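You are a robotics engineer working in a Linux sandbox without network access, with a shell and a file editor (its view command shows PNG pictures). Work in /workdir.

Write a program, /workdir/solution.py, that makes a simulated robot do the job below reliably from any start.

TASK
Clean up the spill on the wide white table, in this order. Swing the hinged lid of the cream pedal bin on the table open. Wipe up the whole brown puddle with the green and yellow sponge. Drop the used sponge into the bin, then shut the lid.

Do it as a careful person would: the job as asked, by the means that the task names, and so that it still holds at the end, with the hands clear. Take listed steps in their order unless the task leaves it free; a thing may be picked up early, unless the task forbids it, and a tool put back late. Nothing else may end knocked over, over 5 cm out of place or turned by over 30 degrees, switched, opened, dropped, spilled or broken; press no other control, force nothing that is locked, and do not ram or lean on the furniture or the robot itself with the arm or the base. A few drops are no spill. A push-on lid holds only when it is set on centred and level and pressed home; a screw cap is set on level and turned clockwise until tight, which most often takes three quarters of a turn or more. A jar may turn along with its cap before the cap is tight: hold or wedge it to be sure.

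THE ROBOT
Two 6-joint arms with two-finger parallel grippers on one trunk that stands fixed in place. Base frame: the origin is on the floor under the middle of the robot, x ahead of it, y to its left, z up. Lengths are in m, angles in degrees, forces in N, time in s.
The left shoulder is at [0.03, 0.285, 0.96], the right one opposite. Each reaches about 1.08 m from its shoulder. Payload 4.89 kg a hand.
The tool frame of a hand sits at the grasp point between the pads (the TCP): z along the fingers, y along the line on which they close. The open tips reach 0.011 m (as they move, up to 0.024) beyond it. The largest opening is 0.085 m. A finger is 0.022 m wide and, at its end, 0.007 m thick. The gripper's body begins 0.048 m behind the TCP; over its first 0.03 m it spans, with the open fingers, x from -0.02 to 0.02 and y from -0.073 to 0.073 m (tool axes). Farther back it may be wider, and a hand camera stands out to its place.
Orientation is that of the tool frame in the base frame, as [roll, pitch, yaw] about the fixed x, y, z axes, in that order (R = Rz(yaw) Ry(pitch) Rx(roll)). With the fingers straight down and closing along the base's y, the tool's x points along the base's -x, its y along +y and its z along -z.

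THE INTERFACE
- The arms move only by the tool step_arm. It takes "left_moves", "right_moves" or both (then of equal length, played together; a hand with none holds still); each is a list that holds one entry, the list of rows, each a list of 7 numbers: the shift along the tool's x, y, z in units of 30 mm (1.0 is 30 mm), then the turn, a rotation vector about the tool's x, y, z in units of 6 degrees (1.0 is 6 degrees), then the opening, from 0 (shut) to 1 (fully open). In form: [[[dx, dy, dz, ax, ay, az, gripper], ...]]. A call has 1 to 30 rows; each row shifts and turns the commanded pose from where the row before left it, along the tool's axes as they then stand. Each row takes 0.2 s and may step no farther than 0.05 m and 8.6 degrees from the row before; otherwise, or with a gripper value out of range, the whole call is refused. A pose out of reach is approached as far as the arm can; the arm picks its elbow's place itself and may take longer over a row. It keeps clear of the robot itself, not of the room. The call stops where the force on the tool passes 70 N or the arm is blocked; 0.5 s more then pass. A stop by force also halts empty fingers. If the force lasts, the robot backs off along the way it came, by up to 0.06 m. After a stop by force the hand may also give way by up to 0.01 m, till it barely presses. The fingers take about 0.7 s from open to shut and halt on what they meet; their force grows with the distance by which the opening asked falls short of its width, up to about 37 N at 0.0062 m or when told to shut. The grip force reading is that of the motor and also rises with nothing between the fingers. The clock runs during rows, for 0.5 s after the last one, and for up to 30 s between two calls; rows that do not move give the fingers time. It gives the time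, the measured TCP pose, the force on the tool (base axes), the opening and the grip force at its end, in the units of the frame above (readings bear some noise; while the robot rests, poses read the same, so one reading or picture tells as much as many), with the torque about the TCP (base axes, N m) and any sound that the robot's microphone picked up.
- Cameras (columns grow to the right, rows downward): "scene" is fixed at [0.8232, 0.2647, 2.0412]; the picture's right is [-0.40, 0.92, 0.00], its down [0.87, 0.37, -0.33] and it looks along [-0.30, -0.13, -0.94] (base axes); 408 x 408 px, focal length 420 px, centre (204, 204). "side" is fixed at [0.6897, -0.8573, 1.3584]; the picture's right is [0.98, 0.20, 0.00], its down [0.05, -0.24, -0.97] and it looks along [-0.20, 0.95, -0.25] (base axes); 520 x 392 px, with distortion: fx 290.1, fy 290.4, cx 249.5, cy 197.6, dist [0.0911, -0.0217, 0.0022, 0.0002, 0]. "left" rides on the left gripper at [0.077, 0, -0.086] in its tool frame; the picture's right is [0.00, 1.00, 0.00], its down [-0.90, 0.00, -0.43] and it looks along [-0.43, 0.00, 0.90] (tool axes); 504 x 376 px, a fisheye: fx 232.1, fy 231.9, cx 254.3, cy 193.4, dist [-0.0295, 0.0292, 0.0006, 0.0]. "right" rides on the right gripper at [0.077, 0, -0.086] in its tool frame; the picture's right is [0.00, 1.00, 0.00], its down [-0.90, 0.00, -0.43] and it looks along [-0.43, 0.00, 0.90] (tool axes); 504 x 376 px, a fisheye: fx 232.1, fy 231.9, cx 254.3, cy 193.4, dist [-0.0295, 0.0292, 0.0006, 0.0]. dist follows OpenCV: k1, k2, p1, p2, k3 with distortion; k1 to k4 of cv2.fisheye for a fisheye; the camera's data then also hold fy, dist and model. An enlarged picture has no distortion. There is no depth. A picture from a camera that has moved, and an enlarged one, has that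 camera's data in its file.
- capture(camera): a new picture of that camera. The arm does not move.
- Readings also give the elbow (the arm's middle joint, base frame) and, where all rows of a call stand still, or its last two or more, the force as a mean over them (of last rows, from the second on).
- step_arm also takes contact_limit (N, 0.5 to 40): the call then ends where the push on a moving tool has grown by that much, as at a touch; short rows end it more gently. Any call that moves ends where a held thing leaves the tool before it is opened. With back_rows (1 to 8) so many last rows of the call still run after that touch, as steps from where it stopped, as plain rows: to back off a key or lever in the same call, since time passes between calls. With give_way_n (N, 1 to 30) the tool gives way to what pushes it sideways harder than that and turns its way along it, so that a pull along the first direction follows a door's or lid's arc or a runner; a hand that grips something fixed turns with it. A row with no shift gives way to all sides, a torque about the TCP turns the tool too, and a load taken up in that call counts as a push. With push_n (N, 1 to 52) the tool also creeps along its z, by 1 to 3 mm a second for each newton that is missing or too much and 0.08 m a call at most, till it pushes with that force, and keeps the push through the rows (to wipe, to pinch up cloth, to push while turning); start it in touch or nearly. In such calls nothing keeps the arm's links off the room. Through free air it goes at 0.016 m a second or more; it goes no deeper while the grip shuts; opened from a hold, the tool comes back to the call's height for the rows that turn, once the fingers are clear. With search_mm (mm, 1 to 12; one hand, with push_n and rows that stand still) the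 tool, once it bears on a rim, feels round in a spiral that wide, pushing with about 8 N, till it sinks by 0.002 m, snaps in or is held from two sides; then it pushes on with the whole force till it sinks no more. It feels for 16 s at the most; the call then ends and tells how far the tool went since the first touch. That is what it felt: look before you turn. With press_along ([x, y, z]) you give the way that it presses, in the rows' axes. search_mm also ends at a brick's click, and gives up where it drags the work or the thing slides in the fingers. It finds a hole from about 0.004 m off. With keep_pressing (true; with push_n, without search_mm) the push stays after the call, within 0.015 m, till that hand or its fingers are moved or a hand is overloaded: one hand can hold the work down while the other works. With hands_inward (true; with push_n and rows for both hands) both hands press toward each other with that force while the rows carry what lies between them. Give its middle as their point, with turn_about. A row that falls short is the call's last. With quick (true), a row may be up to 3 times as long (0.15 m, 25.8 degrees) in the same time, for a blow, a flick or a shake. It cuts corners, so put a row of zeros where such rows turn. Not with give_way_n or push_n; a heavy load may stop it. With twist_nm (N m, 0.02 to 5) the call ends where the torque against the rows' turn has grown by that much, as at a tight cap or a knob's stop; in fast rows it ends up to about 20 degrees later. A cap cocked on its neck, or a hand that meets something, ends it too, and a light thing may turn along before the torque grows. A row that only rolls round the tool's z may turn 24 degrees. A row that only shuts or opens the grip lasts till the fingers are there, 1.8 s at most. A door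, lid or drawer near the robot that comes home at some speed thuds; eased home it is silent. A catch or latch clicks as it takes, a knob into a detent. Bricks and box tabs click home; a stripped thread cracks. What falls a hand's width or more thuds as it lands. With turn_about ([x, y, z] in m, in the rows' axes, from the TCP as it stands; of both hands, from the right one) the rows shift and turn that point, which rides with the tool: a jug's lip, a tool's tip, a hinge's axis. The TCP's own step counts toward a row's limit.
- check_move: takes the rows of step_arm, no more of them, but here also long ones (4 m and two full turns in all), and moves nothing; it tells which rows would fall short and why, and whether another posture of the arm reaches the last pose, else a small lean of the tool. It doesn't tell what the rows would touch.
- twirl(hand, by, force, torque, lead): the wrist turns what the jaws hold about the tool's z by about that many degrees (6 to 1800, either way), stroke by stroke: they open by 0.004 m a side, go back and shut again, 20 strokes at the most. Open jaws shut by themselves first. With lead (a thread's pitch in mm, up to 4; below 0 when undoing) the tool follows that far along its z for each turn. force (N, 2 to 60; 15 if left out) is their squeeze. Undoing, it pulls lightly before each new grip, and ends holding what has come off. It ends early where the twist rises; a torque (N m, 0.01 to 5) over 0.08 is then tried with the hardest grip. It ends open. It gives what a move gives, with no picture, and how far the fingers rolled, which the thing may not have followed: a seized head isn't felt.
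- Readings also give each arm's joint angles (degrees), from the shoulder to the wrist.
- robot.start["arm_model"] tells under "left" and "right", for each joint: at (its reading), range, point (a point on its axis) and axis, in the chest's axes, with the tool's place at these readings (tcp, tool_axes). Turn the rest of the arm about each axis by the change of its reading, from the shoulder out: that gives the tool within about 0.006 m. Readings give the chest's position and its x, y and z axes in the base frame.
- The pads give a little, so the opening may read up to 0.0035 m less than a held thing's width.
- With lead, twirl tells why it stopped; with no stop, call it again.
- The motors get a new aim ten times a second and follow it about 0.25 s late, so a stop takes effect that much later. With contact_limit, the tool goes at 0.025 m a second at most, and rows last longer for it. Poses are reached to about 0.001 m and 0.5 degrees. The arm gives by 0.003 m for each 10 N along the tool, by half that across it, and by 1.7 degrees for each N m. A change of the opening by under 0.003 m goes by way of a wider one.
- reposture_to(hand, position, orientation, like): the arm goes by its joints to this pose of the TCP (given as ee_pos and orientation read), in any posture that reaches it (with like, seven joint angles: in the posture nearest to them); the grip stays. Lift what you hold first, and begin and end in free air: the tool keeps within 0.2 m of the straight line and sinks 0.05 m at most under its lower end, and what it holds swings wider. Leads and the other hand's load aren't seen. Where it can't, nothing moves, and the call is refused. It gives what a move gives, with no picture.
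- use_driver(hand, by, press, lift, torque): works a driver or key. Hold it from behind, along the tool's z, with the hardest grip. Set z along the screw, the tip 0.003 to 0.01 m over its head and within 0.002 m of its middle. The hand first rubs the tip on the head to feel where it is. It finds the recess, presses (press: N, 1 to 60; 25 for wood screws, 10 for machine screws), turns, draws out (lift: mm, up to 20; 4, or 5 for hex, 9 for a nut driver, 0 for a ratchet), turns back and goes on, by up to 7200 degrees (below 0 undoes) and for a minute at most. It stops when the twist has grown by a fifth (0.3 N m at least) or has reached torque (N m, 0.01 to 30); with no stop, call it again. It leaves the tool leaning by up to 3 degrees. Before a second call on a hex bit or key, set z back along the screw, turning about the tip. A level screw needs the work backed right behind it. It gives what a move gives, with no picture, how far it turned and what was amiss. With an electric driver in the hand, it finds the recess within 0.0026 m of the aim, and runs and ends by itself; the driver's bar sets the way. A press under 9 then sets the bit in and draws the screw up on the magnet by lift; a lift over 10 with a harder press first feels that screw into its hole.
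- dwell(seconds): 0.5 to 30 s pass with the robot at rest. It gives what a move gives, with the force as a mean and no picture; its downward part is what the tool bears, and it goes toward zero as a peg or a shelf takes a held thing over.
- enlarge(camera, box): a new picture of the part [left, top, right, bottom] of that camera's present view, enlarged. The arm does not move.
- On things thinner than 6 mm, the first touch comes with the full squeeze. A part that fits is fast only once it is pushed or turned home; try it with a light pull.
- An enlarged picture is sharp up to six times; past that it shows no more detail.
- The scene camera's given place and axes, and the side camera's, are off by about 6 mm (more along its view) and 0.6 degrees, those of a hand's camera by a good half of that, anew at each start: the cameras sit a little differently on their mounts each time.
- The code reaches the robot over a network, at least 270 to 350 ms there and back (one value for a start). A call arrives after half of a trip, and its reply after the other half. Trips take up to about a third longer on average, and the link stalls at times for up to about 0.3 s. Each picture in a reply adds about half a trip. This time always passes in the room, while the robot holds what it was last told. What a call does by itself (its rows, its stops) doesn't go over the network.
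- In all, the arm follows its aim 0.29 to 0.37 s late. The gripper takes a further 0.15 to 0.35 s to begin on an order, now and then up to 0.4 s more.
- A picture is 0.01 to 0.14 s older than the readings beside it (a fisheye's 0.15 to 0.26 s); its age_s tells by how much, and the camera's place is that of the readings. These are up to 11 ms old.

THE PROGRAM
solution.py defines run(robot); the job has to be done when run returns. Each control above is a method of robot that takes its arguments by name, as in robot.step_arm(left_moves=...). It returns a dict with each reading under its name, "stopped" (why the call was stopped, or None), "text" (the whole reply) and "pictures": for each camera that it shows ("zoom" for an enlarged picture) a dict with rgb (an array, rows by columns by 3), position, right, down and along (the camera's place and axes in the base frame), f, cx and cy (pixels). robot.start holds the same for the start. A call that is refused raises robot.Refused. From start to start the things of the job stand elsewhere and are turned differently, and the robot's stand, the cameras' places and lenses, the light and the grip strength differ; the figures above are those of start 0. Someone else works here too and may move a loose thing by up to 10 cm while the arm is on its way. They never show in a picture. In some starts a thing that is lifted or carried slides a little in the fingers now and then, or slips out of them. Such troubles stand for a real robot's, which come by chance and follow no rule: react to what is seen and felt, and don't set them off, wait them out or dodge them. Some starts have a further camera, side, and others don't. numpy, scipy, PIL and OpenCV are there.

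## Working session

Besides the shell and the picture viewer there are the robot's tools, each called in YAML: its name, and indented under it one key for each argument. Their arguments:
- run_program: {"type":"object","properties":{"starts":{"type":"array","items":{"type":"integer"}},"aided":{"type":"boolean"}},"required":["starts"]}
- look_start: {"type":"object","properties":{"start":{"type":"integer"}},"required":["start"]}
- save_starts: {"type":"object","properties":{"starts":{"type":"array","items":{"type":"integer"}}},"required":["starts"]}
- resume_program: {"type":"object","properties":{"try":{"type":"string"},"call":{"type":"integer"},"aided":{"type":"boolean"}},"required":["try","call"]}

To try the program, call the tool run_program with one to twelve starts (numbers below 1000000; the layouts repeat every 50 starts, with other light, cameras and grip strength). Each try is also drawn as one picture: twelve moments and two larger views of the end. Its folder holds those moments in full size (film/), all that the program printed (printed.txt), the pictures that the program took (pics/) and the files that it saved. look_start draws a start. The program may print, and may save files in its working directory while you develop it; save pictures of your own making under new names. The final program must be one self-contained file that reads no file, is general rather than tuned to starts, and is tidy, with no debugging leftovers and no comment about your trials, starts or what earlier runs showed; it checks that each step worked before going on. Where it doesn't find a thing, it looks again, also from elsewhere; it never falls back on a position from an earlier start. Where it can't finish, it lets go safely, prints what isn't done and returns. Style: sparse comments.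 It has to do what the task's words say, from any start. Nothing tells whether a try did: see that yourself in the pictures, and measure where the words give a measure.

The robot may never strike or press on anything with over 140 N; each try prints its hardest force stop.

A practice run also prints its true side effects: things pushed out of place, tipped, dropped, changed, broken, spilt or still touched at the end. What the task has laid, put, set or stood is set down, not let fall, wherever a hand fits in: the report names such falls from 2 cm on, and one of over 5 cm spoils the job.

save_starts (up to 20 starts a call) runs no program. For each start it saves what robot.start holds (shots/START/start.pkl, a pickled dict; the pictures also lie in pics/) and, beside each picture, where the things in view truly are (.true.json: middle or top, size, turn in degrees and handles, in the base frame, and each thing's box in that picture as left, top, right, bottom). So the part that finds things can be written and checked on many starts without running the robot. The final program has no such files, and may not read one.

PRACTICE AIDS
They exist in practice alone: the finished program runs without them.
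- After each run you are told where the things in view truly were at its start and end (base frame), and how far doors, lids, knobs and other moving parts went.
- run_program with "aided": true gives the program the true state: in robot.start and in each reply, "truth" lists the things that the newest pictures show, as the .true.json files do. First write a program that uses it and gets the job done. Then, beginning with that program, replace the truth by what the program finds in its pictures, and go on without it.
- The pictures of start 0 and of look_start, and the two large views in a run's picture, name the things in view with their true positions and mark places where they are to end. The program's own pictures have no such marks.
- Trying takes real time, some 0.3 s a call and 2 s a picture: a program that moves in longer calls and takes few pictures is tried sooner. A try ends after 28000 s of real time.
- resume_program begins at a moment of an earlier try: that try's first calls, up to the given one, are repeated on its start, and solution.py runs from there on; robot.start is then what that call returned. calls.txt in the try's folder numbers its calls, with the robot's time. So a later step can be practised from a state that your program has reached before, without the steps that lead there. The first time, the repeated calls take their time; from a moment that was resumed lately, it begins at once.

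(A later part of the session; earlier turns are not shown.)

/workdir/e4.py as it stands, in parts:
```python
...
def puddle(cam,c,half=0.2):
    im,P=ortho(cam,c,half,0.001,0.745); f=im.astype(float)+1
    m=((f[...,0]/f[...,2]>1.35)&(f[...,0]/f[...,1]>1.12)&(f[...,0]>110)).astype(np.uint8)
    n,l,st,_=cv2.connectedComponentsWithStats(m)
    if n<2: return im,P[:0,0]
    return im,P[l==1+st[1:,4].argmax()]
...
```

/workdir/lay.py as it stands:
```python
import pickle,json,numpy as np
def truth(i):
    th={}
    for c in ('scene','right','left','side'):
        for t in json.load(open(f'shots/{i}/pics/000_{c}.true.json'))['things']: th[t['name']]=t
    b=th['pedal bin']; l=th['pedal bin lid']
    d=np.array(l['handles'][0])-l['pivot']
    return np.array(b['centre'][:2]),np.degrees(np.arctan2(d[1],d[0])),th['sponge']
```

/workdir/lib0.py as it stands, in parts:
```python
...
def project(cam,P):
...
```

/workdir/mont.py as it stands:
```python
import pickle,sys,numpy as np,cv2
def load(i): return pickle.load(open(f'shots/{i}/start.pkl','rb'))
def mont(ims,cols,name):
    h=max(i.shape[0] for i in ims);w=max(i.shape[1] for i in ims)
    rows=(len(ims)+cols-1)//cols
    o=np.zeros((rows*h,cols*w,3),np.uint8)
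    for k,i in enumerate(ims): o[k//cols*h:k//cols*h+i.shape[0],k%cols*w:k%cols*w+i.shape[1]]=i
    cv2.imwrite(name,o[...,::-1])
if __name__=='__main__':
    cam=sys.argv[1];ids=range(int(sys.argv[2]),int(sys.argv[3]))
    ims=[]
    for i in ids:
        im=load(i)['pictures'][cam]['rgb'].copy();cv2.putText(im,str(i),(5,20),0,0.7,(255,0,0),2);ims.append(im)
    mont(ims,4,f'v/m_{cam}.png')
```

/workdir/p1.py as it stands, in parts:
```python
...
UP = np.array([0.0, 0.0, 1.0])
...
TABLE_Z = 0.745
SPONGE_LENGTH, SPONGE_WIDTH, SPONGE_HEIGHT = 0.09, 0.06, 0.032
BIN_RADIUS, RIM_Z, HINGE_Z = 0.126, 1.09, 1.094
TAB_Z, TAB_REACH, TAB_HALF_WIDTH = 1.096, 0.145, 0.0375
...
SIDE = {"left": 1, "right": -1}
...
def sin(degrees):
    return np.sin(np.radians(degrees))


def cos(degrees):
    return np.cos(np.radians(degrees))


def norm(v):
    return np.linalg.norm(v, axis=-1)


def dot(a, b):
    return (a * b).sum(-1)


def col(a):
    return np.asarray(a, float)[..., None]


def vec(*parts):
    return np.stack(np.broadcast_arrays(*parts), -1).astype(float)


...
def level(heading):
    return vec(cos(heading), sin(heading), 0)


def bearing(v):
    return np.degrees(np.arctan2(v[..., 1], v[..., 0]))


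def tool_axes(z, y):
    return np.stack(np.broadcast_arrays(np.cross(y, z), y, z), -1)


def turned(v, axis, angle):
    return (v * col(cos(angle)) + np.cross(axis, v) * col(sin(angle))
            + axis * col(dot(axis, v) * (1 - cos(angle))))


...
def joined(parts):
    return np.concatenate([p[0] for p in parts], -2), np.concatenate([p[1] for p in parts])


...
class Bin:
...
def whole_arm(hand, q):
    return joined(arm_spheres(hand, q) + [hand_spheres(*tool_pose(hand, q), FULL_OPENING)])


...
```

View /workdir/v/m.png

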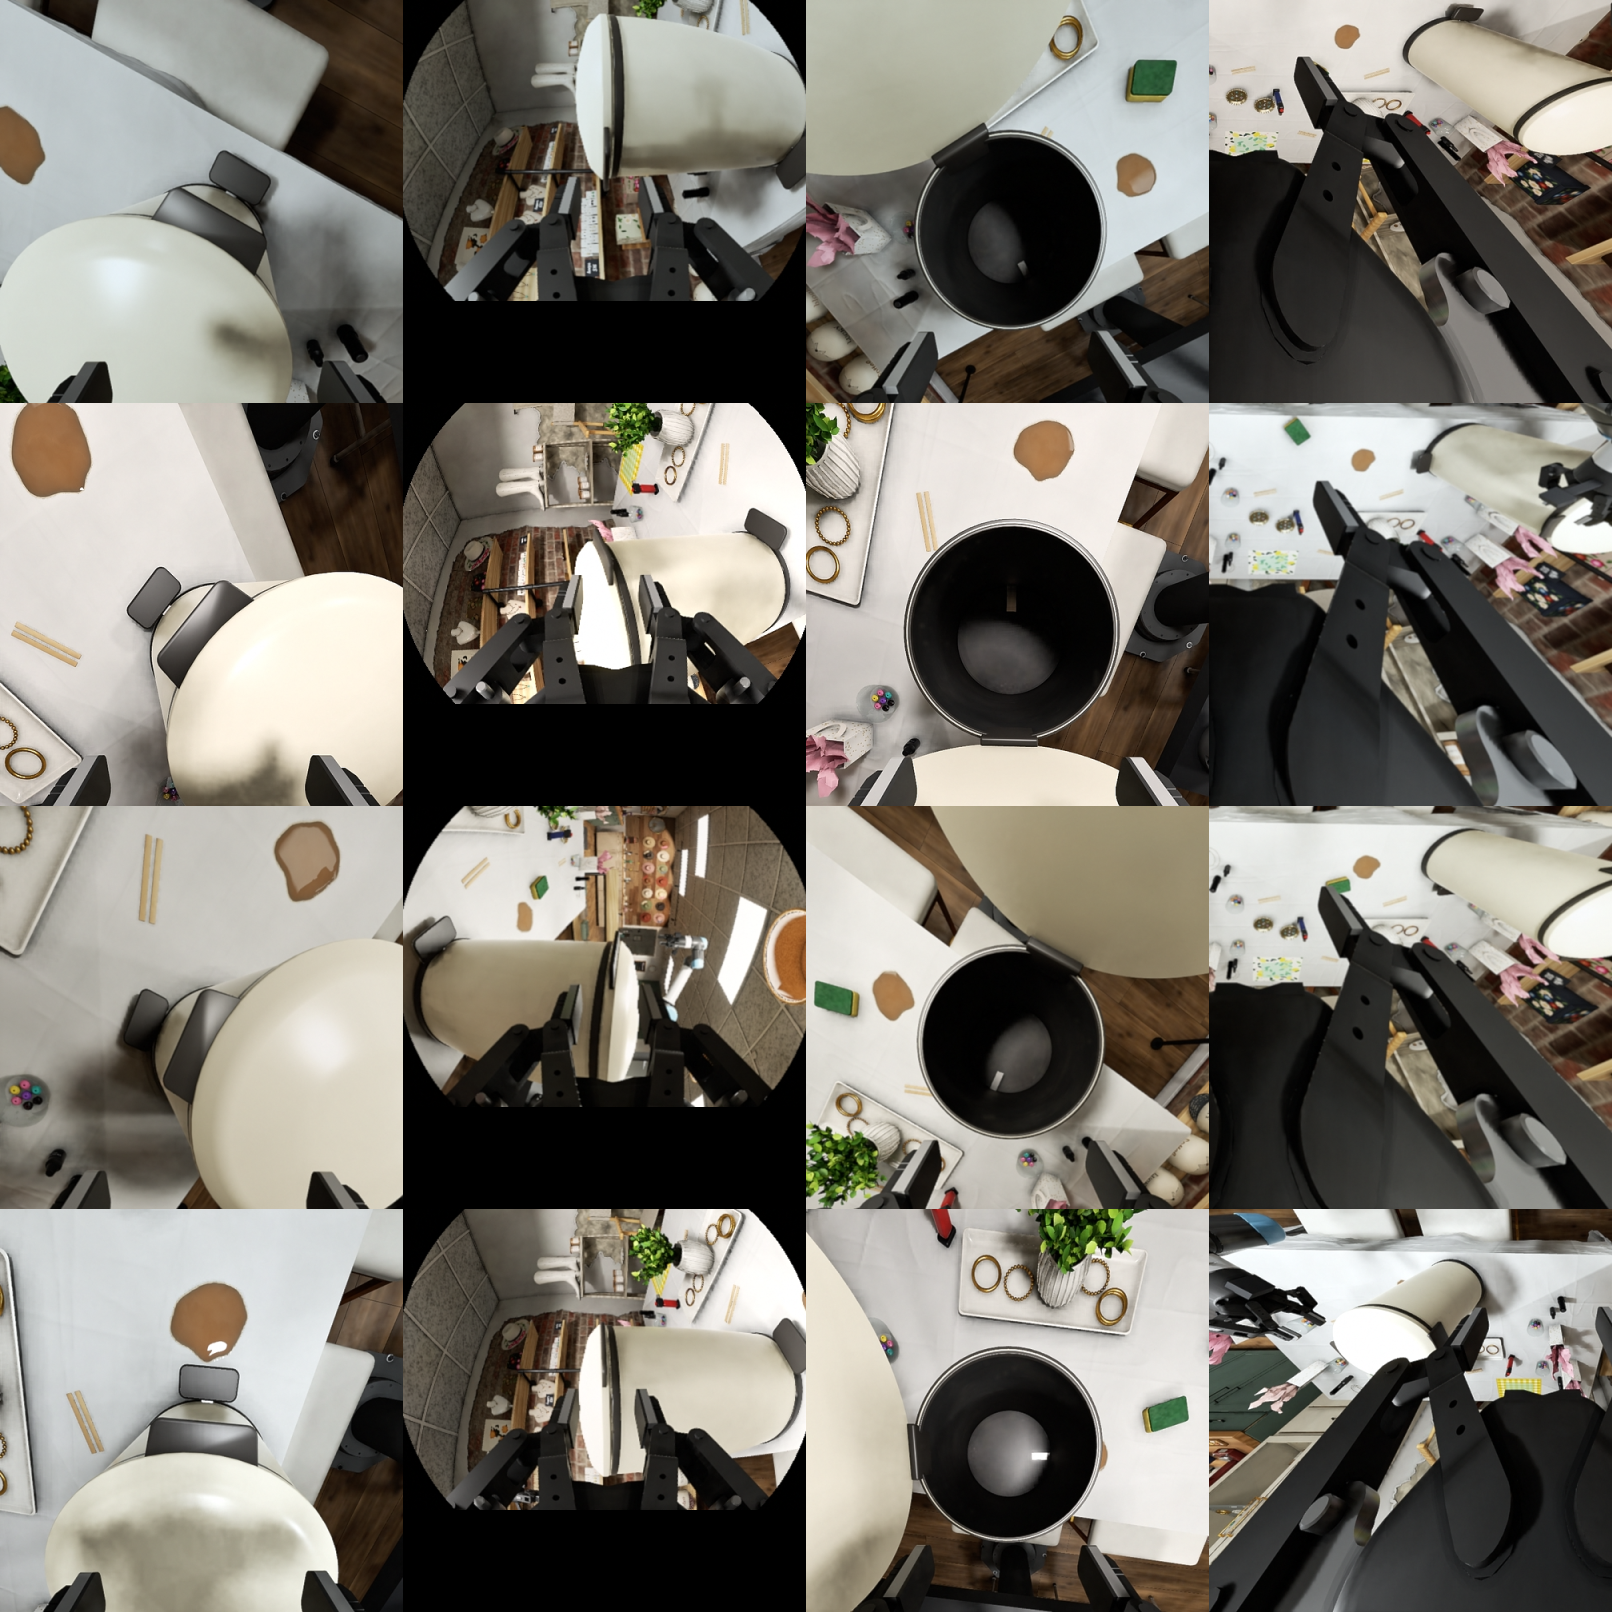

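```bash
cd /workdir; cat > ds.py <<'E'
import glob,json,cv2,numpy as np,pickle
def pic(f):
    c=json.load(open(f[:-4]+'.json'))
    c={k:(np.array(v) if isinstance(v,list) else v) for k,v in c.items()}; c['rgb']=cv2.imread(f)[...,::-1].copy(); return c
def start(i): return pickle.load(open(f'shots/{i}/start.pkl','rb'))
E
cat > /tmp/u.py <<'E'
import sys; sys.path.insert(0,'/workdir')
from p1 import *
from lib0 import project
from ds import *
from lay import truth
pics=[(i,start(i)['pictures'][c]) for i in range(40) for c in('left','right','side')]
def samp(cam,P):
    uv=project(cam,P).astype(np.float32)-.5
    g=cv2.remap(cam['rgb'].mean(2).astype(np.float32),uv[...,0],uv[...,1],cv2.INTER_LINEAR,borderValue=np.nan)
    if cam.get('model')=='fisheye': g[(uv[...,1]>225)&(abs(uv[...,0]-252)>60)|(uv[...,1]>320)]=np.nan
    return g
A,Zs=np.meshgrid(np.arange(-90,270,0.5),np.arange(1.13,0.73,-0.001))
acc=[];top=[];ped=[]
for i,cam in pics:
    c,th,_=truth(i); n=level(A+th); P=vec(*c,0)+0.126*n+col(Zs)*UP
    g=samp(cam,P); d=cam['position']-P; g[dot(d,n)/norm(d[...,:2])<0.5]=np.nan; acc.append(g)
    if cam.get('model')=='fisheye':
        r,t=np.meshgrid(np.arange(-.2,.2,.001),np.arange(-.1,.1,.001)); P=vec(*c,0)+col(r)*level(th)+col(t)*level(th+90)
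        top.append(samp(cam,P+1.097*UP))
        if level(th)@(cam['position']-vec(*c,0))>0.15: ped.append(samp(cam,P+0.79*UP))
m=np.nanmedian(acc,0);T=np.nanmedian(top,0);Pd=np.nanmedian(ped,0)
prof=np.nanmean(m[:,280:440],1)
print([(round(z,3),int(p)) for z,p in zip(Zs[:,0],prof)][22:66:2]);print([(round(z,3),int(p)) for z,p in zip(Zs[:,0],prof)][350:400:2])
print('hinge z',[(round(z,3),int(p)) for z,p in zip(Zs[:,0],m[:,540])][10:100:4]); print('hinge a',[(a,int(p)) for a,p in zip(A[0],m[62])][490:590:5])
print('pedal r',[(round(a,3),int(p)) for a,p in zip(r[0],Pd[100])][320:390:3]);print('pedal t',[(round(a,3),int(p)) for a,p in zip(t[:,0],Pd[:,352])][40:165:5])
print('tab r',[(round(a,3),int(p)) for a,p in zip(r[0],T[100])][320:356:2]);print('hinge r',[(round(a,3),int(p)) for a,p in zip(r[0],T[100])][50:84:2])
o=np.zeros((400,1120));o[:,:720]=np.nan_to_num(m);o[:200,720:]=np.nan_to_num(T);o[200:,720:]=np.nan_to_num(Pd)
cv2.imwrite('v/m.png',o)
E
python3 /tmp/u.py 2>/dev/null | sed 's/np.float64//g; s/[()]//g'
```

```text
[1.108, 235, 1.106, 233, 1.104, 230, 1.102, 223, 1.1, 212, 1.098, 194, 1.096, 169, 1.094, 151, 1.092, 135, 1.09, 115, 1.088, 109, 1.086, 109, 1.084, 116, 1.082, 130, 1.08, 144, 1.078, 160, 1.076, 171, 1.074, 176, 1.072, 180, 1.07, 184, 1.068, 185, 1.066, 185]
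[0.78, 153, 0.778, 141, 0.776, 130, 0.774, 120, 0.772, 111, 0.77, 104, 0.768, 94, 0.766, 88, 0.764, 84, 0.762, 82, 0.76, 82, 0.758, 83, 0.756, 83, 0.754, 87, 0.752, 96, 0.75, 113, 0.748, 126, 0.746, 142, 0.744, 158, 0.742, 173, 0.74, 185, 0.738, 195, 0.736, 201, 0.734, 205, 0.732, 208]
hinge z [1.12, 237, 1.116, 235, 1.112, 217, 1.108, 185, 1.104, 121, 1.1, 70, 1.096, 58, 1.092, 50, 1.088, 51, 1.084, 49, 1.08, 46, 1.076, 44, 1.072, 51, 1.068, 52, 1.064, 44, 1.06, 67, 1.056, 114, 1.052, 150, 1.048, 185, 1.044, 197, 1.04, 195, 1.036, 195, 1.032, 196]
hinge a [155.0, 194, 157.5, 194, 160.0, 187, 162.5, 121, 165.0, 56, 167.5, 54, 170.0, 47, 172.5, 52, 175.0, 49, 177.5, 50, 180.0, 52, 182.5, 55, 185.0, 50, 187.5, 53, 190.0, 52, 192.5, 57, 195.0, 50, 197.5, 105, 200.0, 187, 202.5, 194]
pedal r [0.12, 158, 0.123, 129, 0.126, 95, 0.129, 75, 0.132, 65, 0.135, 65, 0.138, 63, 0.141, 66, 0.144, 67, 0.147, 68, 0.15, 68, 0.153, 68, 0.156, 68, 0.159, 68, 0.162, 72, 0.165, 73, 0.168, 75, 0.171, 86, 0.174, 110, 0.177, 148, 0.18, 192, 0.183, 218, 0.186, 225, 0.189, 225]
pedal t [-0.06, 193, -0.055, 171, -0.05, 123, -0.045, 83, -0.04, 75, -0.035, 73, -0.03, 71, -0.025, 69, -0.02, 68, -0.015, 67, -0.01, 67, -0.005, 68, 0.0, 68, 0.005, 69, 0.01, 70, 0.015, 70, 0.02, 70, 0.025, 69, 0.03, 70, 0.035, 71, 0.04, 92, 0.045, 149, 0.05, 208, 0.055, 227, 0.06, 230]
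tab r [0.12, 238, 0.122, 214, 0.124, 174, 0.126, 134, 0.128, 108, 0.13, 106, 0.132, 104, 0.134, 103, 0.136, 95, 0.138, 95, 0.14, 101, 0.142, 106, 0.144, 138, 0.146, 152, 0.148, 182, 0.15, 192, 0.152, 200, 0.154, 202]
hinge r [-0.15, 193, -0.148, 189, -0.146, 185, -0.144, 168, -0.142, 163, -0.14, 155, -0.138, 161, -0.136, 173, -0.134, 169, -0.132, 166, -0.13, 168, -0.128, 175, -0.126, 172, -0.124, 136, -0.122, 169, -0.12, 197, -0.118, 228]
```

View /workdir/v/m.png

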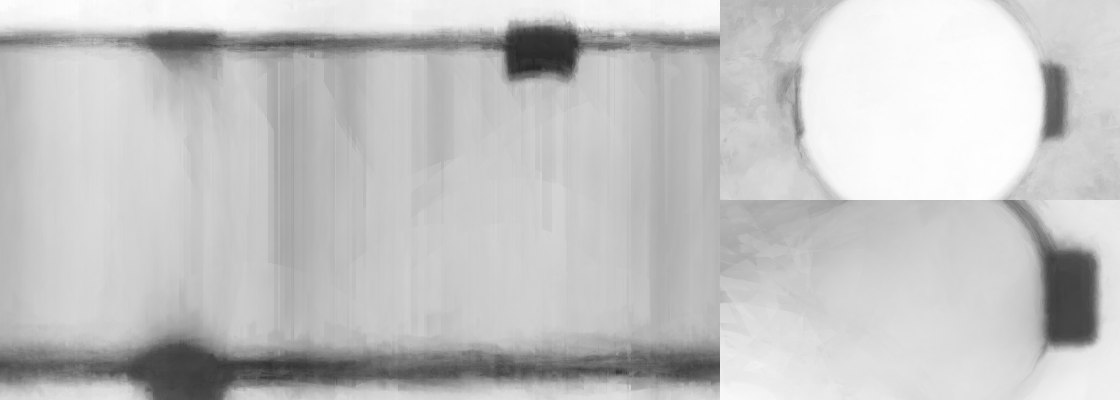

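```bash
cd /workdir; cat > /tmp/u2.py <<'E'
import sys; sys.path.insert(0,'/workdir')
from p1 import *
from lib0 import project
from ds import *
from lay import truth
for i in (30,5,15,27):
    fs=sorted(f for f in glob.glob(f'runs/007_start{i}/pics/*.png') if '000_' not in f); cam=pic(fs[4]); c,th,_=truth(i)
    A,r=np.meshgrid(np.arange(-140,140,2.),np.arange(0.106,0.135,0.002)); P=vec(*c,1.092)+col(r)*level(A+th)
    uv=project(cam,P).astype(np.float32)-.5; g=cv2.remap(cam['rgb'].mean(2).astype(np.float32),uv[...,0],uv[...,1],1)
    print(i,np.median(g,1).round().astype(int))
print(r[:,0])
E
python3 /tmp/u2.py
cat > p3.py <<'E'
from p2 import *


# ---------------------------------------------------------------- seeing

class View:
    """A picture of a hand's fisheye camera, with the robot's own parts masked out."""

    def __init__(self, picture, own_parts):
        self.camera = picture
        self.eye = np.asarray(picture["position"], float)
        self.axes = np.array([picture["right"], picture["down"], picture["along"]], float)
        self.rgb = picture["rgb"].astype(np.float32)
        self.grey = self.rgb.mean(2)
        rows, columns = np.indices(self.grey.shape)
        lens = np.hypot(columns - picture["cx"], rows - picture["cy"]) < 1.05 * picture["f"]
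        mask = lens.astype(np.uint8)
        for centre, radius in zip(*own_parts):
            way = centre - self.eye
            if norm(way) > 1.2 * radius and way @ self.axes[2] > 0:
                way, size = way / norm(way), np.degrees(np.arcsin(radius / norm(way)))
                side = np.cross(way, self.axes[2] + [0.01, 0.02, 0])
                rim = turned(turned(way, side / norm(side), size), way, np.arange(0, 360, 20))
                cv2.fillPoly(mask, [self.pixel(self.eye + rim).round().astype(np.int32)], 0)
        self.usable = mask.astype(np.float32)
        self.white = self.table_colour()

    def table_colour(self):
        plain = (self.usable > 0) & (np.ptp(self.rgb, axis=2) < 0.2 * self.grey + 1)
        plain &= self.grey >= np.percentile(self.grey[plain], 50)
        return np.median(self.rgb[plain], 0)

    def pixel(self, points):
        x, y, z = np.moveaxis((points - self.eye) @ self.axes.T, -1, 0)
        radius = np.hypot(x, y) + 1e-9
        angle = np.arctan2(radius, z)
        scale = angle * np.polyval([*self.camera["dist"][::-1], 1], np.minimum(angle, 1.5) ** 2) / radius
        return vec(self.camera["f"] * scale * x + self.camera["cx"] - 0.5,
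                   self.camera["fy"] * scale * y + self.camera["cy"] - 0.5)

    def sample(self, image, points):
        return map_coordinates(image, np.moveaxis(self.pixel(points), -1, 0)[::-1], order=1)

    def shows(self, points):
        return self.sample(self.usable, points) > 0.99

    def plan_view(self, centre, half, step, height):
        """Points of a level grid, their colours against the table's white, and which are in sight."""
        x, y = np.meshgrid(*(np.arange(c - h, c + h, step) for c, h in zip(centre, half)), indexing="ij")
        points = vec(x, y, height)
        colours = vec(*(self.sample(self.rgb[..., k], points) for k in range(3))) / self.white
        return points, colours, self.shows(points)


def hsv(colours):
    return np.moveaxis(cv2.cvtColor(colours.astype(np.float32), cv2.COLOR_RGB2HSV), -1, 0)


def sponge_colours(colours):
    """Masks of the sponge's green and of its yellow."""
    hue, saturation, value = hsv(colours)
    return ((hue > 62) & (hue < 175) & (saturation > 0.3) & (value > 0.07),
            (hue > 39) & (hue <= 62) & (saturation > 0.38) & (value > 0.15))


def behind_bin(points, eye, centre):
    start, way = points[..., :2] - centre, eye - points
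    a, b = dot(way[..., :2], way[..., :2]), dot(start, way[..., :2])
    spread = b * b - a * (dot(start, start) - (BIN_RADIUS - 0.003) ** 2)
    entry = (-b - np.sqrt(np.maximum(spread, 0))) / a
    return (spread > 0) & (entry > 0) & (entry < 1) & (points[..., 2] + entry * way[..., 2] < 1.1)


def ring_edges(is_open, margin):
    """Pairs of a dark and a light point of the bin, in its own frame, that don't show its heading."""
    def ring(radius, z):
        return radius * level(np.arange(0, 360, 8)) + z * UP

    pairs = [(ring(BIN_RADIUS, 1.086), ring(BIN_RADIUS, 1.076 - 2 * margin)),
             (ring(BIN_RADIUS, 0.762), ring(BIN_RADIUS, 0.782 + 3 * margin))]
    if is_open:
        pairs.append((ring(0.112 - margin, 1.092), ring(0.121, 1.092)))
    else:
        pairs.append((ring(BIN_RADIUS, 1.088), ring(BIN_RADIUS - margin, 1.098 + margin)))
    return np.concatenate(pairs, 1)


def box_edges(near, far, half_width, z, margin):
    """Dark and light points along the front and the sides of a level plate."""
    across, along = np.linspace(-1, 1, 9) * (half_width - 0.008), np.linspace(near, far - 0.006, 3)
    edge = np.vstack([vec(far, across, z), vec(along, half_width, z), vec(along, -half_width, z)])
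    out = np.repeat([[1, 0, 0], [0, 1, 0], [0, -1, 0]], [9, 3, 3], 0)
    return np.array([edge - margin * out, edge + margin * out])


def heading_edges(is_open, margin):
    """Such pairs on the pedal, the hinge and the shut lid's tab."""
    side = np.repeat([-1, 1], 3)
    height = np.tile([1.06, 1.066, 1.072], 2)[:, None] * UP
    turn = np.degrees(margin / BIN_RADIUS)
    back, rim = level(np.linspace(167, 193, 7)), level(np.linspace(-14, 14, 9))
    pairs = [box_edges(0.14, 0.176, 0.046, 0.787, 2 * margin + 0.002),
             [0.129 * level(180 + side * (17.5 - turn)) + height, 0.127 * level(180 + side * (17.5 + turn)) + height],
             [0.13 * back + (1.06 + 2 * margin) * UP, BIN_RADIUS * back + (1.05 - 2 * margin) * UP]]
    if is_open:
        pairs.append([0.11 * back + 1.092 * UP, 0.128 * back + 1.16 * UP])
    else:
        pairs += [box_edges(0.131, TAB_REACH + 0.001, TAB_HALF_WIDTH, TAB_Z - 0.001, margin),
                  [(BIN_RADIUS + margin) * rim + 1.099 * UP, (BIN_RADIUS - margin) * rim + 1.101 * UP]]
    return np.concatenate(pairs, 1)


def edge_match(view, poses, edges):
    """For bin poses (x, y, heading): the summed contrast at the edges, and how many are in sight."""
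    x, y, heading = np.moveaxis(np.asarray(poses, float)[..., None, None], -3, 0)
    r, t, z = np.moveaxis(edges, -1, 0)
    points = vec(x + r * cos(heading) - t * sin(heading), y + r * sin(heading) + t * cos(heading), z)
    seen = (view.shows(points) & ~behind_bin(points, view.eye, vec(x, y))).all(-2)
    dark, light = np.moveaxis(view.sample(view.grey, points), -2, 0)
    contrast = np.tanh(3 * (light - dark) / (0.5 * view.white.mean() + light))
    return (contrast * seen).sum(-1), seen.sum(-1)


def best_match(views, xs, ys, headings, edges):
    poses = np.stack(np.meshgrid(xs, ys, headings, indexing="ij"), -1).reshape(-1, 3)
    chunks = np.array_split(poses, len(poses) // 2000 + 1)
    scores = [sum(edge_match(view, chunk, edges)[0] for view in views) for chunk in chunks]
    return poses[np.concatenate(scores).argmax()]


def search_bin(views, angle=0.0):
    """The likeliest rough place and heading of the bin anywhere on the table."""
    x, y, _ = best_match(views, np.arange(0.45, 1.0, 0.008), np.arange(-0.7, 0.75, 0.008), [0],
                         ring_edges(angle > 0, 0.006))
    near = np.arange(-0.006, 0.007, 0.003)
    x, y, _ = best_match(views, x + near, y + near, [0], ring_edges(angle > 0, 0.003))
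    heading = best_match(views, [x], [y], np.arange(-180, 180, 2), heading_edges(angle > 0, 0.006))[2]
    return Bin(np.array([x, y]), heading, angle)


def fit_bin(view, guess):
    """The bin's exact pose near a guess, and the share of its edges that the view bears out."""
    is_open = guess.angle > 0
    (x, y), near = guess.centre, np.arange(-0.021, 0.022, 0.003)
    turns = np.arange(-12, 13, 3) * (not is_open)
    rough, fine = (np.concatenate([ring_edges(is_open, m), heading_edges(is_open, m)], 1) for m in (0.004, 0.002))
    pose = best_match([view], x + near, y + near, guess.heading + turns, rough)
    pose = minimize(lambda p: -edge_match(view, p, fine)[0], pose, method="Nelder-Mead",
                    options={"initial_simplex": pose + np.vstack([[0, 0, 0], np.diag([0.002, 0.002, 2])]),
                             "xatol": 0.01, "fatol": 0.01}).x
    shares = [total / max(count, 12) for total, count in
              (edge_match(view, pose, edges(is_open, 0.004)) for edges in (ring_edges, heading_edges))]
    return Bin(pose[:2], pose[2], guess.angle), min(shares)


def mouth_darkness(view, bin_):
    """The share of the bin's mouth that is dark: nearly all when it is open, none when it is shut."""
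    points = vec(*bin_.centre, RIM_Z) + np.concatenate([r * level(np.arange(0, 360, 10)) for r in (0.08, 0.1)])
    grey = view.sample(view.grey, points)[view.shows(points)]
    return (grey < 0.3 * view.white.mean()).mean() if len(grey) > 20 else np.nan


def sponge_in_bin(view, bin_):
    points, colours, seen = view.plan_view(bin_.centre, (0.11, 0.11), 0.002, RIM_Z)
    inside = seen & (norm(points[..., :2] - bin_.centre) < 0.11)
    green, yellow = sponge_colours(np.where(colours.max(-1, keepdims=True) > 0.04, colours * 3, 0))
    return ((green | yellow) & inside).sum() > 40


@dataclass(frozen=True)
class Sponge:
    centre: np.ndarray
    heading: float  # of its long side
    width: float
    height: float


def find_sponge(view):
    """Match the outline of the sponge, lying flat or on its edge, to green and yellow patches."""
    green, yellow = sponge_colours(view.rgb / view.white)
    mask = cv2.morphologyEx((green | yellow).astype(np.uint8), cv2.MORPH_CLOSE, np.ones((3, 3), np.uint8))
    count, labels = cv2.connectedComponents(mask)
    step = 0.003
    grid = vec(*np.meshgrid(np.arange(0.4, 1.1, step), np.arange(-0.9, 0.9, step)), TABLE_Z + 0.02)
    patches = map_coordinates(labels, np.moveaxis(view.pixel(grid), -1, 0)[::-1], order=0)
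    areas = np.bincount(patches.ravel(), minlength=count) * step ** 2
    corners = np.array([(x, y, z) for x in (-0.5, 0.5) for y in (-0.5, 0.5) for z in (0, 1)])
    best, best_fit = None, 0.75
    for label in np.flatnonzero((areas > 0.002) & (areas < 0.016)):
        pixels = np.argwhere(labels == label)[:, ::-1]
        outline = cv2.convexHull(np.float32(pixels[:, None] + corners[::2, :2]).reshape(-1, 2))
        if green[labels == label].mean() < 0.04:
            continue

        def misfit(pose, size):
            axes = tool_axes(UP, level(pose[2] + 90))
            box = vec(*pose[:2], TABLE_Z) + (corners * size) @ axes.T
            hull = cv2.convexHull(np.float32(view.pixel(box)))
            shared = cv2.intersectConvexConvex(hull, outline)[0]
            return -shared / (cv2.contourArea(hull) + cv2.contourArea(outline) - shared)

        solid = min(1, len(pixels) / cv2.contourArea(outline) / 0.95)
        middle = grid[patches == label].mean(0)[:2]
        for width, height, handicap in ((SPONGE_WIDTH, SPONGE_HEIGHT, 0), (SPONGE_HEIGHT, SPONGE_WIDTH, 0.04)):
            size = np.array([SPONGE_LENGTH - 0.002, width - 0.001, height])
            for heading in (0, 45, 90, 135):
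                start = np.array([*middle, heading])
                simplex = start + np.vstack([[0, 0, 0], np.diag([0.005, 0.005, 15])])
                fit = minimize(misfit, start, (size,), "Nelder-Mead",
                               options={"initial_simplex": simplex, "xatol": 0.05, "fatol": 1e-4})
                if -fit.fun * solid - handicap > best_fit:
                    best, best_fit = Sponge(fit.x[:2], fit.x[2], width, height), -fit.fun * solid - handicap
    return best


def brown(colours):
    hue, saturation, value = hsv(colours)
    return (hue > 8) & (hue < 39) & (saturation > 0.17) & (value > 0.35)


def find_puddle(view, bin_):
    """Points (x, y) of the broad brown patch that lies on the white table, or None."""
    step = 0.002
    points, colours, seen = view.plan_view((0.7, 0), (0.32, 0.75), step, TABLE_Z)
    seen &= ~behind_bin(points, view.eye, bin_.centre)
    mask = (brown(colours) & seen).astype(np.uint8)
    _, saturation, value = hsv(colours)
    table = seen & (saturation < 0.15) & (value > 0.45)
    disc = cv2.getStructuringElement(cv2.MORPH_ELLIPSE, (11, 11))
    count, labels = cv2.connectedComponents(cv2.morphologyEx(mask, cv2.MORPH_OPEN, disc))
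    best = None
    for label in range(1, count):
        core = (labels == label).astype(np.uint8)
        grown = cv2.dilate(core, disc) > 0
        around = (cv2.dilate(core, disc, iterations=2) > 0) & ~grown
        patch = points[grown & (mask > 0)][:, :2]
        if 0.001 < len(patch) * step ** 2 < 0.04 and table[around].mean() > 0.6:
            if best is None or len(patch) > len(best):
                best = patch
    return best


def wet_spots(view, puddle, bin_):
    """Brown points where the puddle was or next to it; None if part of that place is out of sight."""
    step = 0.0015
    points, colours, seen = view.plan_view(puddle.mean(0), np.ptp(puddle, axis=0) / 2 + 0.05, step, TABLE_Z)
    seen &= ~behind_bin(points, view.eye, bin_.centre)
    place = np.zeros(seen.shape, np.uint8)
    cells = np.int32(np.round((puddle - points[0, 0, :2]) / step))[:, ::-1]
    cv2.fillConvexPoly(place, cv2.convexHull(np.ascontiguousarray(cells)), 1)
    if seen[place > 0].mean() < 0.98:
        return None
    place = cv2.dilate(place, cv2.getStructuringElement(cv2.MORPH_ELLIPSE, (35, 35))) > 0
    stain = (brown(colours) & seen & place).astype(np.uint8)
    return points[cv2.morphologyEx(stain, cv2.MORPH_OPEN, np.ones((2, 2), np.uint8)) > 0][:, :2]
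E
cat > t2.py <<'E'
from p3 import *
from ds import *
from lay import truth
from mont import mont
import time
np.set_printoptions(precision=3,suppress=True,linewidth=200)
def wrap(a,m=360): return (a+m/2)%m-m/2
def views(s):
    own=joined([whole_arm(h,np.delete(s[h+'_joint angles'],2)) for h in SIDE])
    return {h:View(s['pictures'][h],own) for h in SIDE}
if __name__=='__main__':
  for i in range(40):
    V=views(start(i)); c,th,sp=truth(i); t=time.time()
    b=search_bin(list(V.values())); o=f'{i} bin {((b.centre-c)*1000).round()} {wrap(b.heading-th):.0f} {time.time()-t:.1f}s'
    k=np.array(sp['corners']); e=max([k[1]-k[0],k[2]-k[1]],key=norm)
    for h in SIDE:
        s=find_sponge(V[h]); o+=f' | {h[0]} '+(f'{((s.centre-sp["centre"][:2])*1000).round()} {wrap(s.heading-bearing(e),180):.0f} {s.width}' if s else 'NONE')
        p=find_puddle(V[h],b); o+=' pud '+('NONE' if p is None else f'{p.mean(0)} {np.ptp(p,axis=0)}' if h=='right' else 'ok')
    if p is not None: o+=' gap %.3f %.3f'%(norm(p.mean(0)-c),norm(p-c).min())
    print(o,flush=True)
  V=views(start(0)); mont([(v.rgb*(0.5+0.5*v.usable[...,None])+(1-v.usable[...,None])*[60,0,0]).astype(np.uint8) for v in V.values()],2,'v/m.png')
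E
python3 t2.py
```

```text
30 [  4   4   4   4   5  32  80 109 119 149 153 159 197 197 196]
5 [  8   8   7   7  16  40  89 145 194 209 196 220 224 223 223]
15 [ 20  18  28  32  33  54 104 153 172 189 224 231 229 226 226]
27 [  9   8   9   9  15 123 133 158 220 202 233 233 233 232 231]
[0.106 0.108 0.11  0.112 0.114 0.116 0.118 0.12  0.122 0.124 0.126 0.128
 0.13  0.132 0.134]
0 bin [ 0. -1.] 1 1.8s | l [-2. -5.] 2 0.06 pud ok | r [-4.  1.] 1 0.06 pud [ 0.656 -0.076] [0.112 0.11 ] gap 0.241 0.185
1 bin [10. 10.] -3 1.8s | l [  1. -11.] 2 0.06 pud ok | r [5. 5.] -4 0.06 pud [ 0.668 -0.12 ] [0.112 0.1  ] gap 0.310 0.258
2 bin [2. 4.] -2 1.8s | l [-1. -1.] -2 0.06 pud ok | r [ 5. -1.] -3 0.06 pud [ 0.668 -0.076] [0.112 0.098] gap 0.349 0.297
3 bin [4. 3.] -1 1.7s | l [0. 3.] -2 0.06 pud ok | r [-3. -2.] -3 0.06 pud [ 0.659 -0.027] [0.11  0.096] gap 0.233 0.184
4 bin [1. 7.] 1 1.8s | l NONE pud ok | r [5. 1.] 0 0.06 pud [ 0.665 -0.024] [0.114 0.1  ] gap 0.397 0.345
5 bin [-1.  3.] -2 1.8s | l [-8.  8.] 3 0.06 pud ok | r [-1. -8.] -1 0.06 pud [ 0.661 -0.031] [0.108 0.096] gap 0.381 0.332
6 bin [2. 5.] 50 1.5s | l [-5. -3.] -4 0.06 pud ok | r [ 4. -1.] -5 0.06 pud [ 0.665 -0.076] [0.11  0.098] gap 0.311 0.261
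7 bin [ 8. -1.] -0 1.7s | l [ 8. -2.] 7 0.06 pud ok | r [ 1. -4.] -2 0.06 pud [ 0.663 -0.08 ] [0.11  0.096] gap 0.277 0.227
8 bin [3. 3.] 0 1.5s | l [5. 1.] 2 0.06 pud ok | r [  5. -14.] -1 0.06 pud [ 0.663 -0.133] [0.11  0.098] gap 0.555 0.504
9 bin [0. 4.] 154 1.6s | l [1. 3.] 1 0.06 pud ok | r [-3.  5.] 1 0.06 pud [ 0.659 -0.072] [0.112 0.1  ] gap 0.525 0.473
10 bin [-3.  2.] 0 1.6s | l [ -2. -11.] -2 0.06 pud ok | r [-8. -0.] 1 0.06 pud [ 0.655 -0.076] [0.11  0.094] gap 0.239 0.190
11 bin [ 2. -4.] -0 1.6s | l [  5. -10.] -7 0.06 pud ok | r [-3. -1.] 1 0.06 pud [ 0.658 -0.026] [0.11  0.098] gap 0.406 0.355
12 bin [ 8. 11.] -4 1.5s | l [  4. -10.] -4 0.06 pud ok | r [7. 6.] 2 0.06 pud [ 0.667 -0.12 ] [0.11  0.098] gap 0.339 0.288
13 bin [2. 5.] -1 1.6s | l [-2.  7.] -8 0.06 pud ok | r [1. 3.] 3 0.06 pud [ 0.662 -0.075] [0.108 0.096] gap 0.344 0.294
14 bin [ 7. -4.] -1 1.6s | l [  9. -12.] -1 0.06 pud ok | r [ 4. -3.] -3 0.06 pud [ 0.667 -0.131] [0.11  0.096] gap 0.330 0.281
15 bin [7. 5.] -178 1.6s | l [5. 2.] 7 0.06 pud ok | r [10.  1.] -2 0.06 pud [ 0.669 -0.026] [0.114 0.11 ] gap 0.358 0.300
16 bin [ 5. -5.] 1 1.6s | l [  3. -13.] -0 0.06 pud ok | r [  6. -13.] 3 0.06 pud [ 0.666 -0.088] [0.11  0.098] gap 0.358 0.307
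17 bin [ 4. -5.] -2 1.6s | l [ 2. -1.] 1 0.06 pud ok | r [ -3. -12.] -1 0.06 pud [ 0.659 -0.089] [0.108 0.096] gap 0.411 0.361
18 bin [0. 0.] -1 1.7s | l NONE pud ok | r [1. 3.] 3 0.06 pud [ 0.664 -0.076] [0.112 0.098] gap 0.435 0.383
19 bin [ 3. -1.] -2 1.5s | l [  3. -11.] -0 0.06 pud ok | r [-1. -2.] -1 0.06 pud [ 0.661 -0.081] [0.11  0.098] gap 0.420 0.368
20 bin [1. 0.] -2 1.6s | l [-2. -1.] 2 0.06 pud ok | r [-4. -1.] -1 0.06 pud [ 0.658 -0.078] [0.112 0.11 ] gap 0.266 0.210
21 bin [0. 0.] 0 1.6s | l [ 1. -4.] 11 0.06 pud ok | r [-2.  2.] -7 0.06 pud [ 0.66  -0.078] [0.108 0.098] gap 0.386 0.336
22 bin [ 2. -2.] -2 1.6s | l NONE pud ok | r [ 5. -3.] -3 0.06 pud [ 0.664 -0.078] [0.108 0.098] gap 0.452 0.402
23 bin [-4.  6.] 1 1.5s | l [-5.  2.] -1 0.06 pud ok | r [-7.  4.] -1 0.06 pud [ 0.657 -0.023] [0.108 0.098] gap 0.426 0.375
24 bin [ 4. -3.] 1 1.6s | l [-1. -3.] -2 0.06 pud ok | r [ 1. -9.] -1 0.06 pud [ 0.664 -0.087] [0.116 0.11 ] gap 0.249 0.191
25 bin [6. 5.] 2 1.6s | l [ 8. -3.] 3 0.06 pud ok | r [8. 6.] 1 0.06 pud [ 0.669 -0.073] [0.11  0.098] gap 0.323 0.272
26 bin [2. 5.] 0 1.6s | l [-4. -1.] -2 0.06 pud ok | r [ 3. -2.] 0 0.06 pud [ 0.667 -0.075] [0.11  0.098] gap 0.315 0.264
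27 bin [ 4. -1.] 2 1.5s | l [3. 2.] 4 0.06 pud ok | r [ 2. -3.] -0 0.06 pud [ 0.663 -0.129] [0.112 0.098] gap 0.237 0.186
28 bin [2. 1.] -1 1.7s | l [-4. -3.] 12 0.06 pud ok | r [ 4. -1.] -2 0.06 pud [ 0.665 -0.077] [0.114 0.1  ] gap 0.447 0.395
29 bin [3. 5.] 1 1.7s | l NONE pud ok | r [5. 4.] -4 0.06 pud [ 0.664 -0.074] [0.108 0.096] gap 0.262 0.214
30 bin [6. 2.] 1 1.7s | l NONE pud ok | r [ 1. -2.] -2 0.06 pud [ 0.664 -0.028] [0.11  0.098] gap 0.380 0.330
31 bin [3. 3.] -3 1.6s | l [3. 7.] 2 0.06 pud ok | r [0. 1.] 1 0.06 pud [ 0.661 -0.074] [0.108 0.096] gap 0.380 0.330
32 bin [13.  5.] -3 1.8s | l [-4.  8.] 3 0.06 pud ok | r [11. -1.] 0 0.06 pud [ 0.675 -0.021] [0.112 0.098] gap 0.410 0.361
33 bin [3. 0.] -3 1.7s | l [ 2. -4.] 2 0.06 pud ok | r [-1.  4.] -0 0.06 pud [ 0.66  -0.075] [0.11  0.096] gap 0.328 0.278
34 bin [-4.  3.] 157 1.7s | l [-9.  5.] -1 0.06 pud ok | r [-4. -1.] -0 0.06 pud [ 0.658 -0.028] [0.11  0.096] gap 0.514 0.463
35 bin [5. 1.] -1 1.6s | l [3. 5.] -5 0.06 pud ok | r [  3. -11.] 1 0.06 pud [ 0.665 -0.135] [0.112 0.098] gap 0.372 0.320
36 bin [4. 5.] -0 1.7s | l [2. 8.] -0 0.06 pud ok | r [5. 0.] -2 0.06 pud [ 0.666 -0.078] [0.108 0.094] gap 0.253 0.203
37 bin [3. 3.] -1 1.8s | l NONE pud ok | r [ 4. -3.] 0 0.06 pud [ 0.666 -0.08 ] [0.112 0.098] gap 0.454 0.404
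38 bin [ 0. -1.] -0 1.7s | l [6. 5.] 4 0.06 pud ok | r [ 1. -9.] -1 0.06 pud [ 0.659 -0.083] [0.11  0.098] gap 0.254 0.202
39 bin [2. 0.] 0 1.6s | l [-3.  3.] -1 0.06 pud ok | r [1. 2.] 0 0.06 pud [ 0.661 -0.077] [0.11  0.098] gap 0.289 0.238
```

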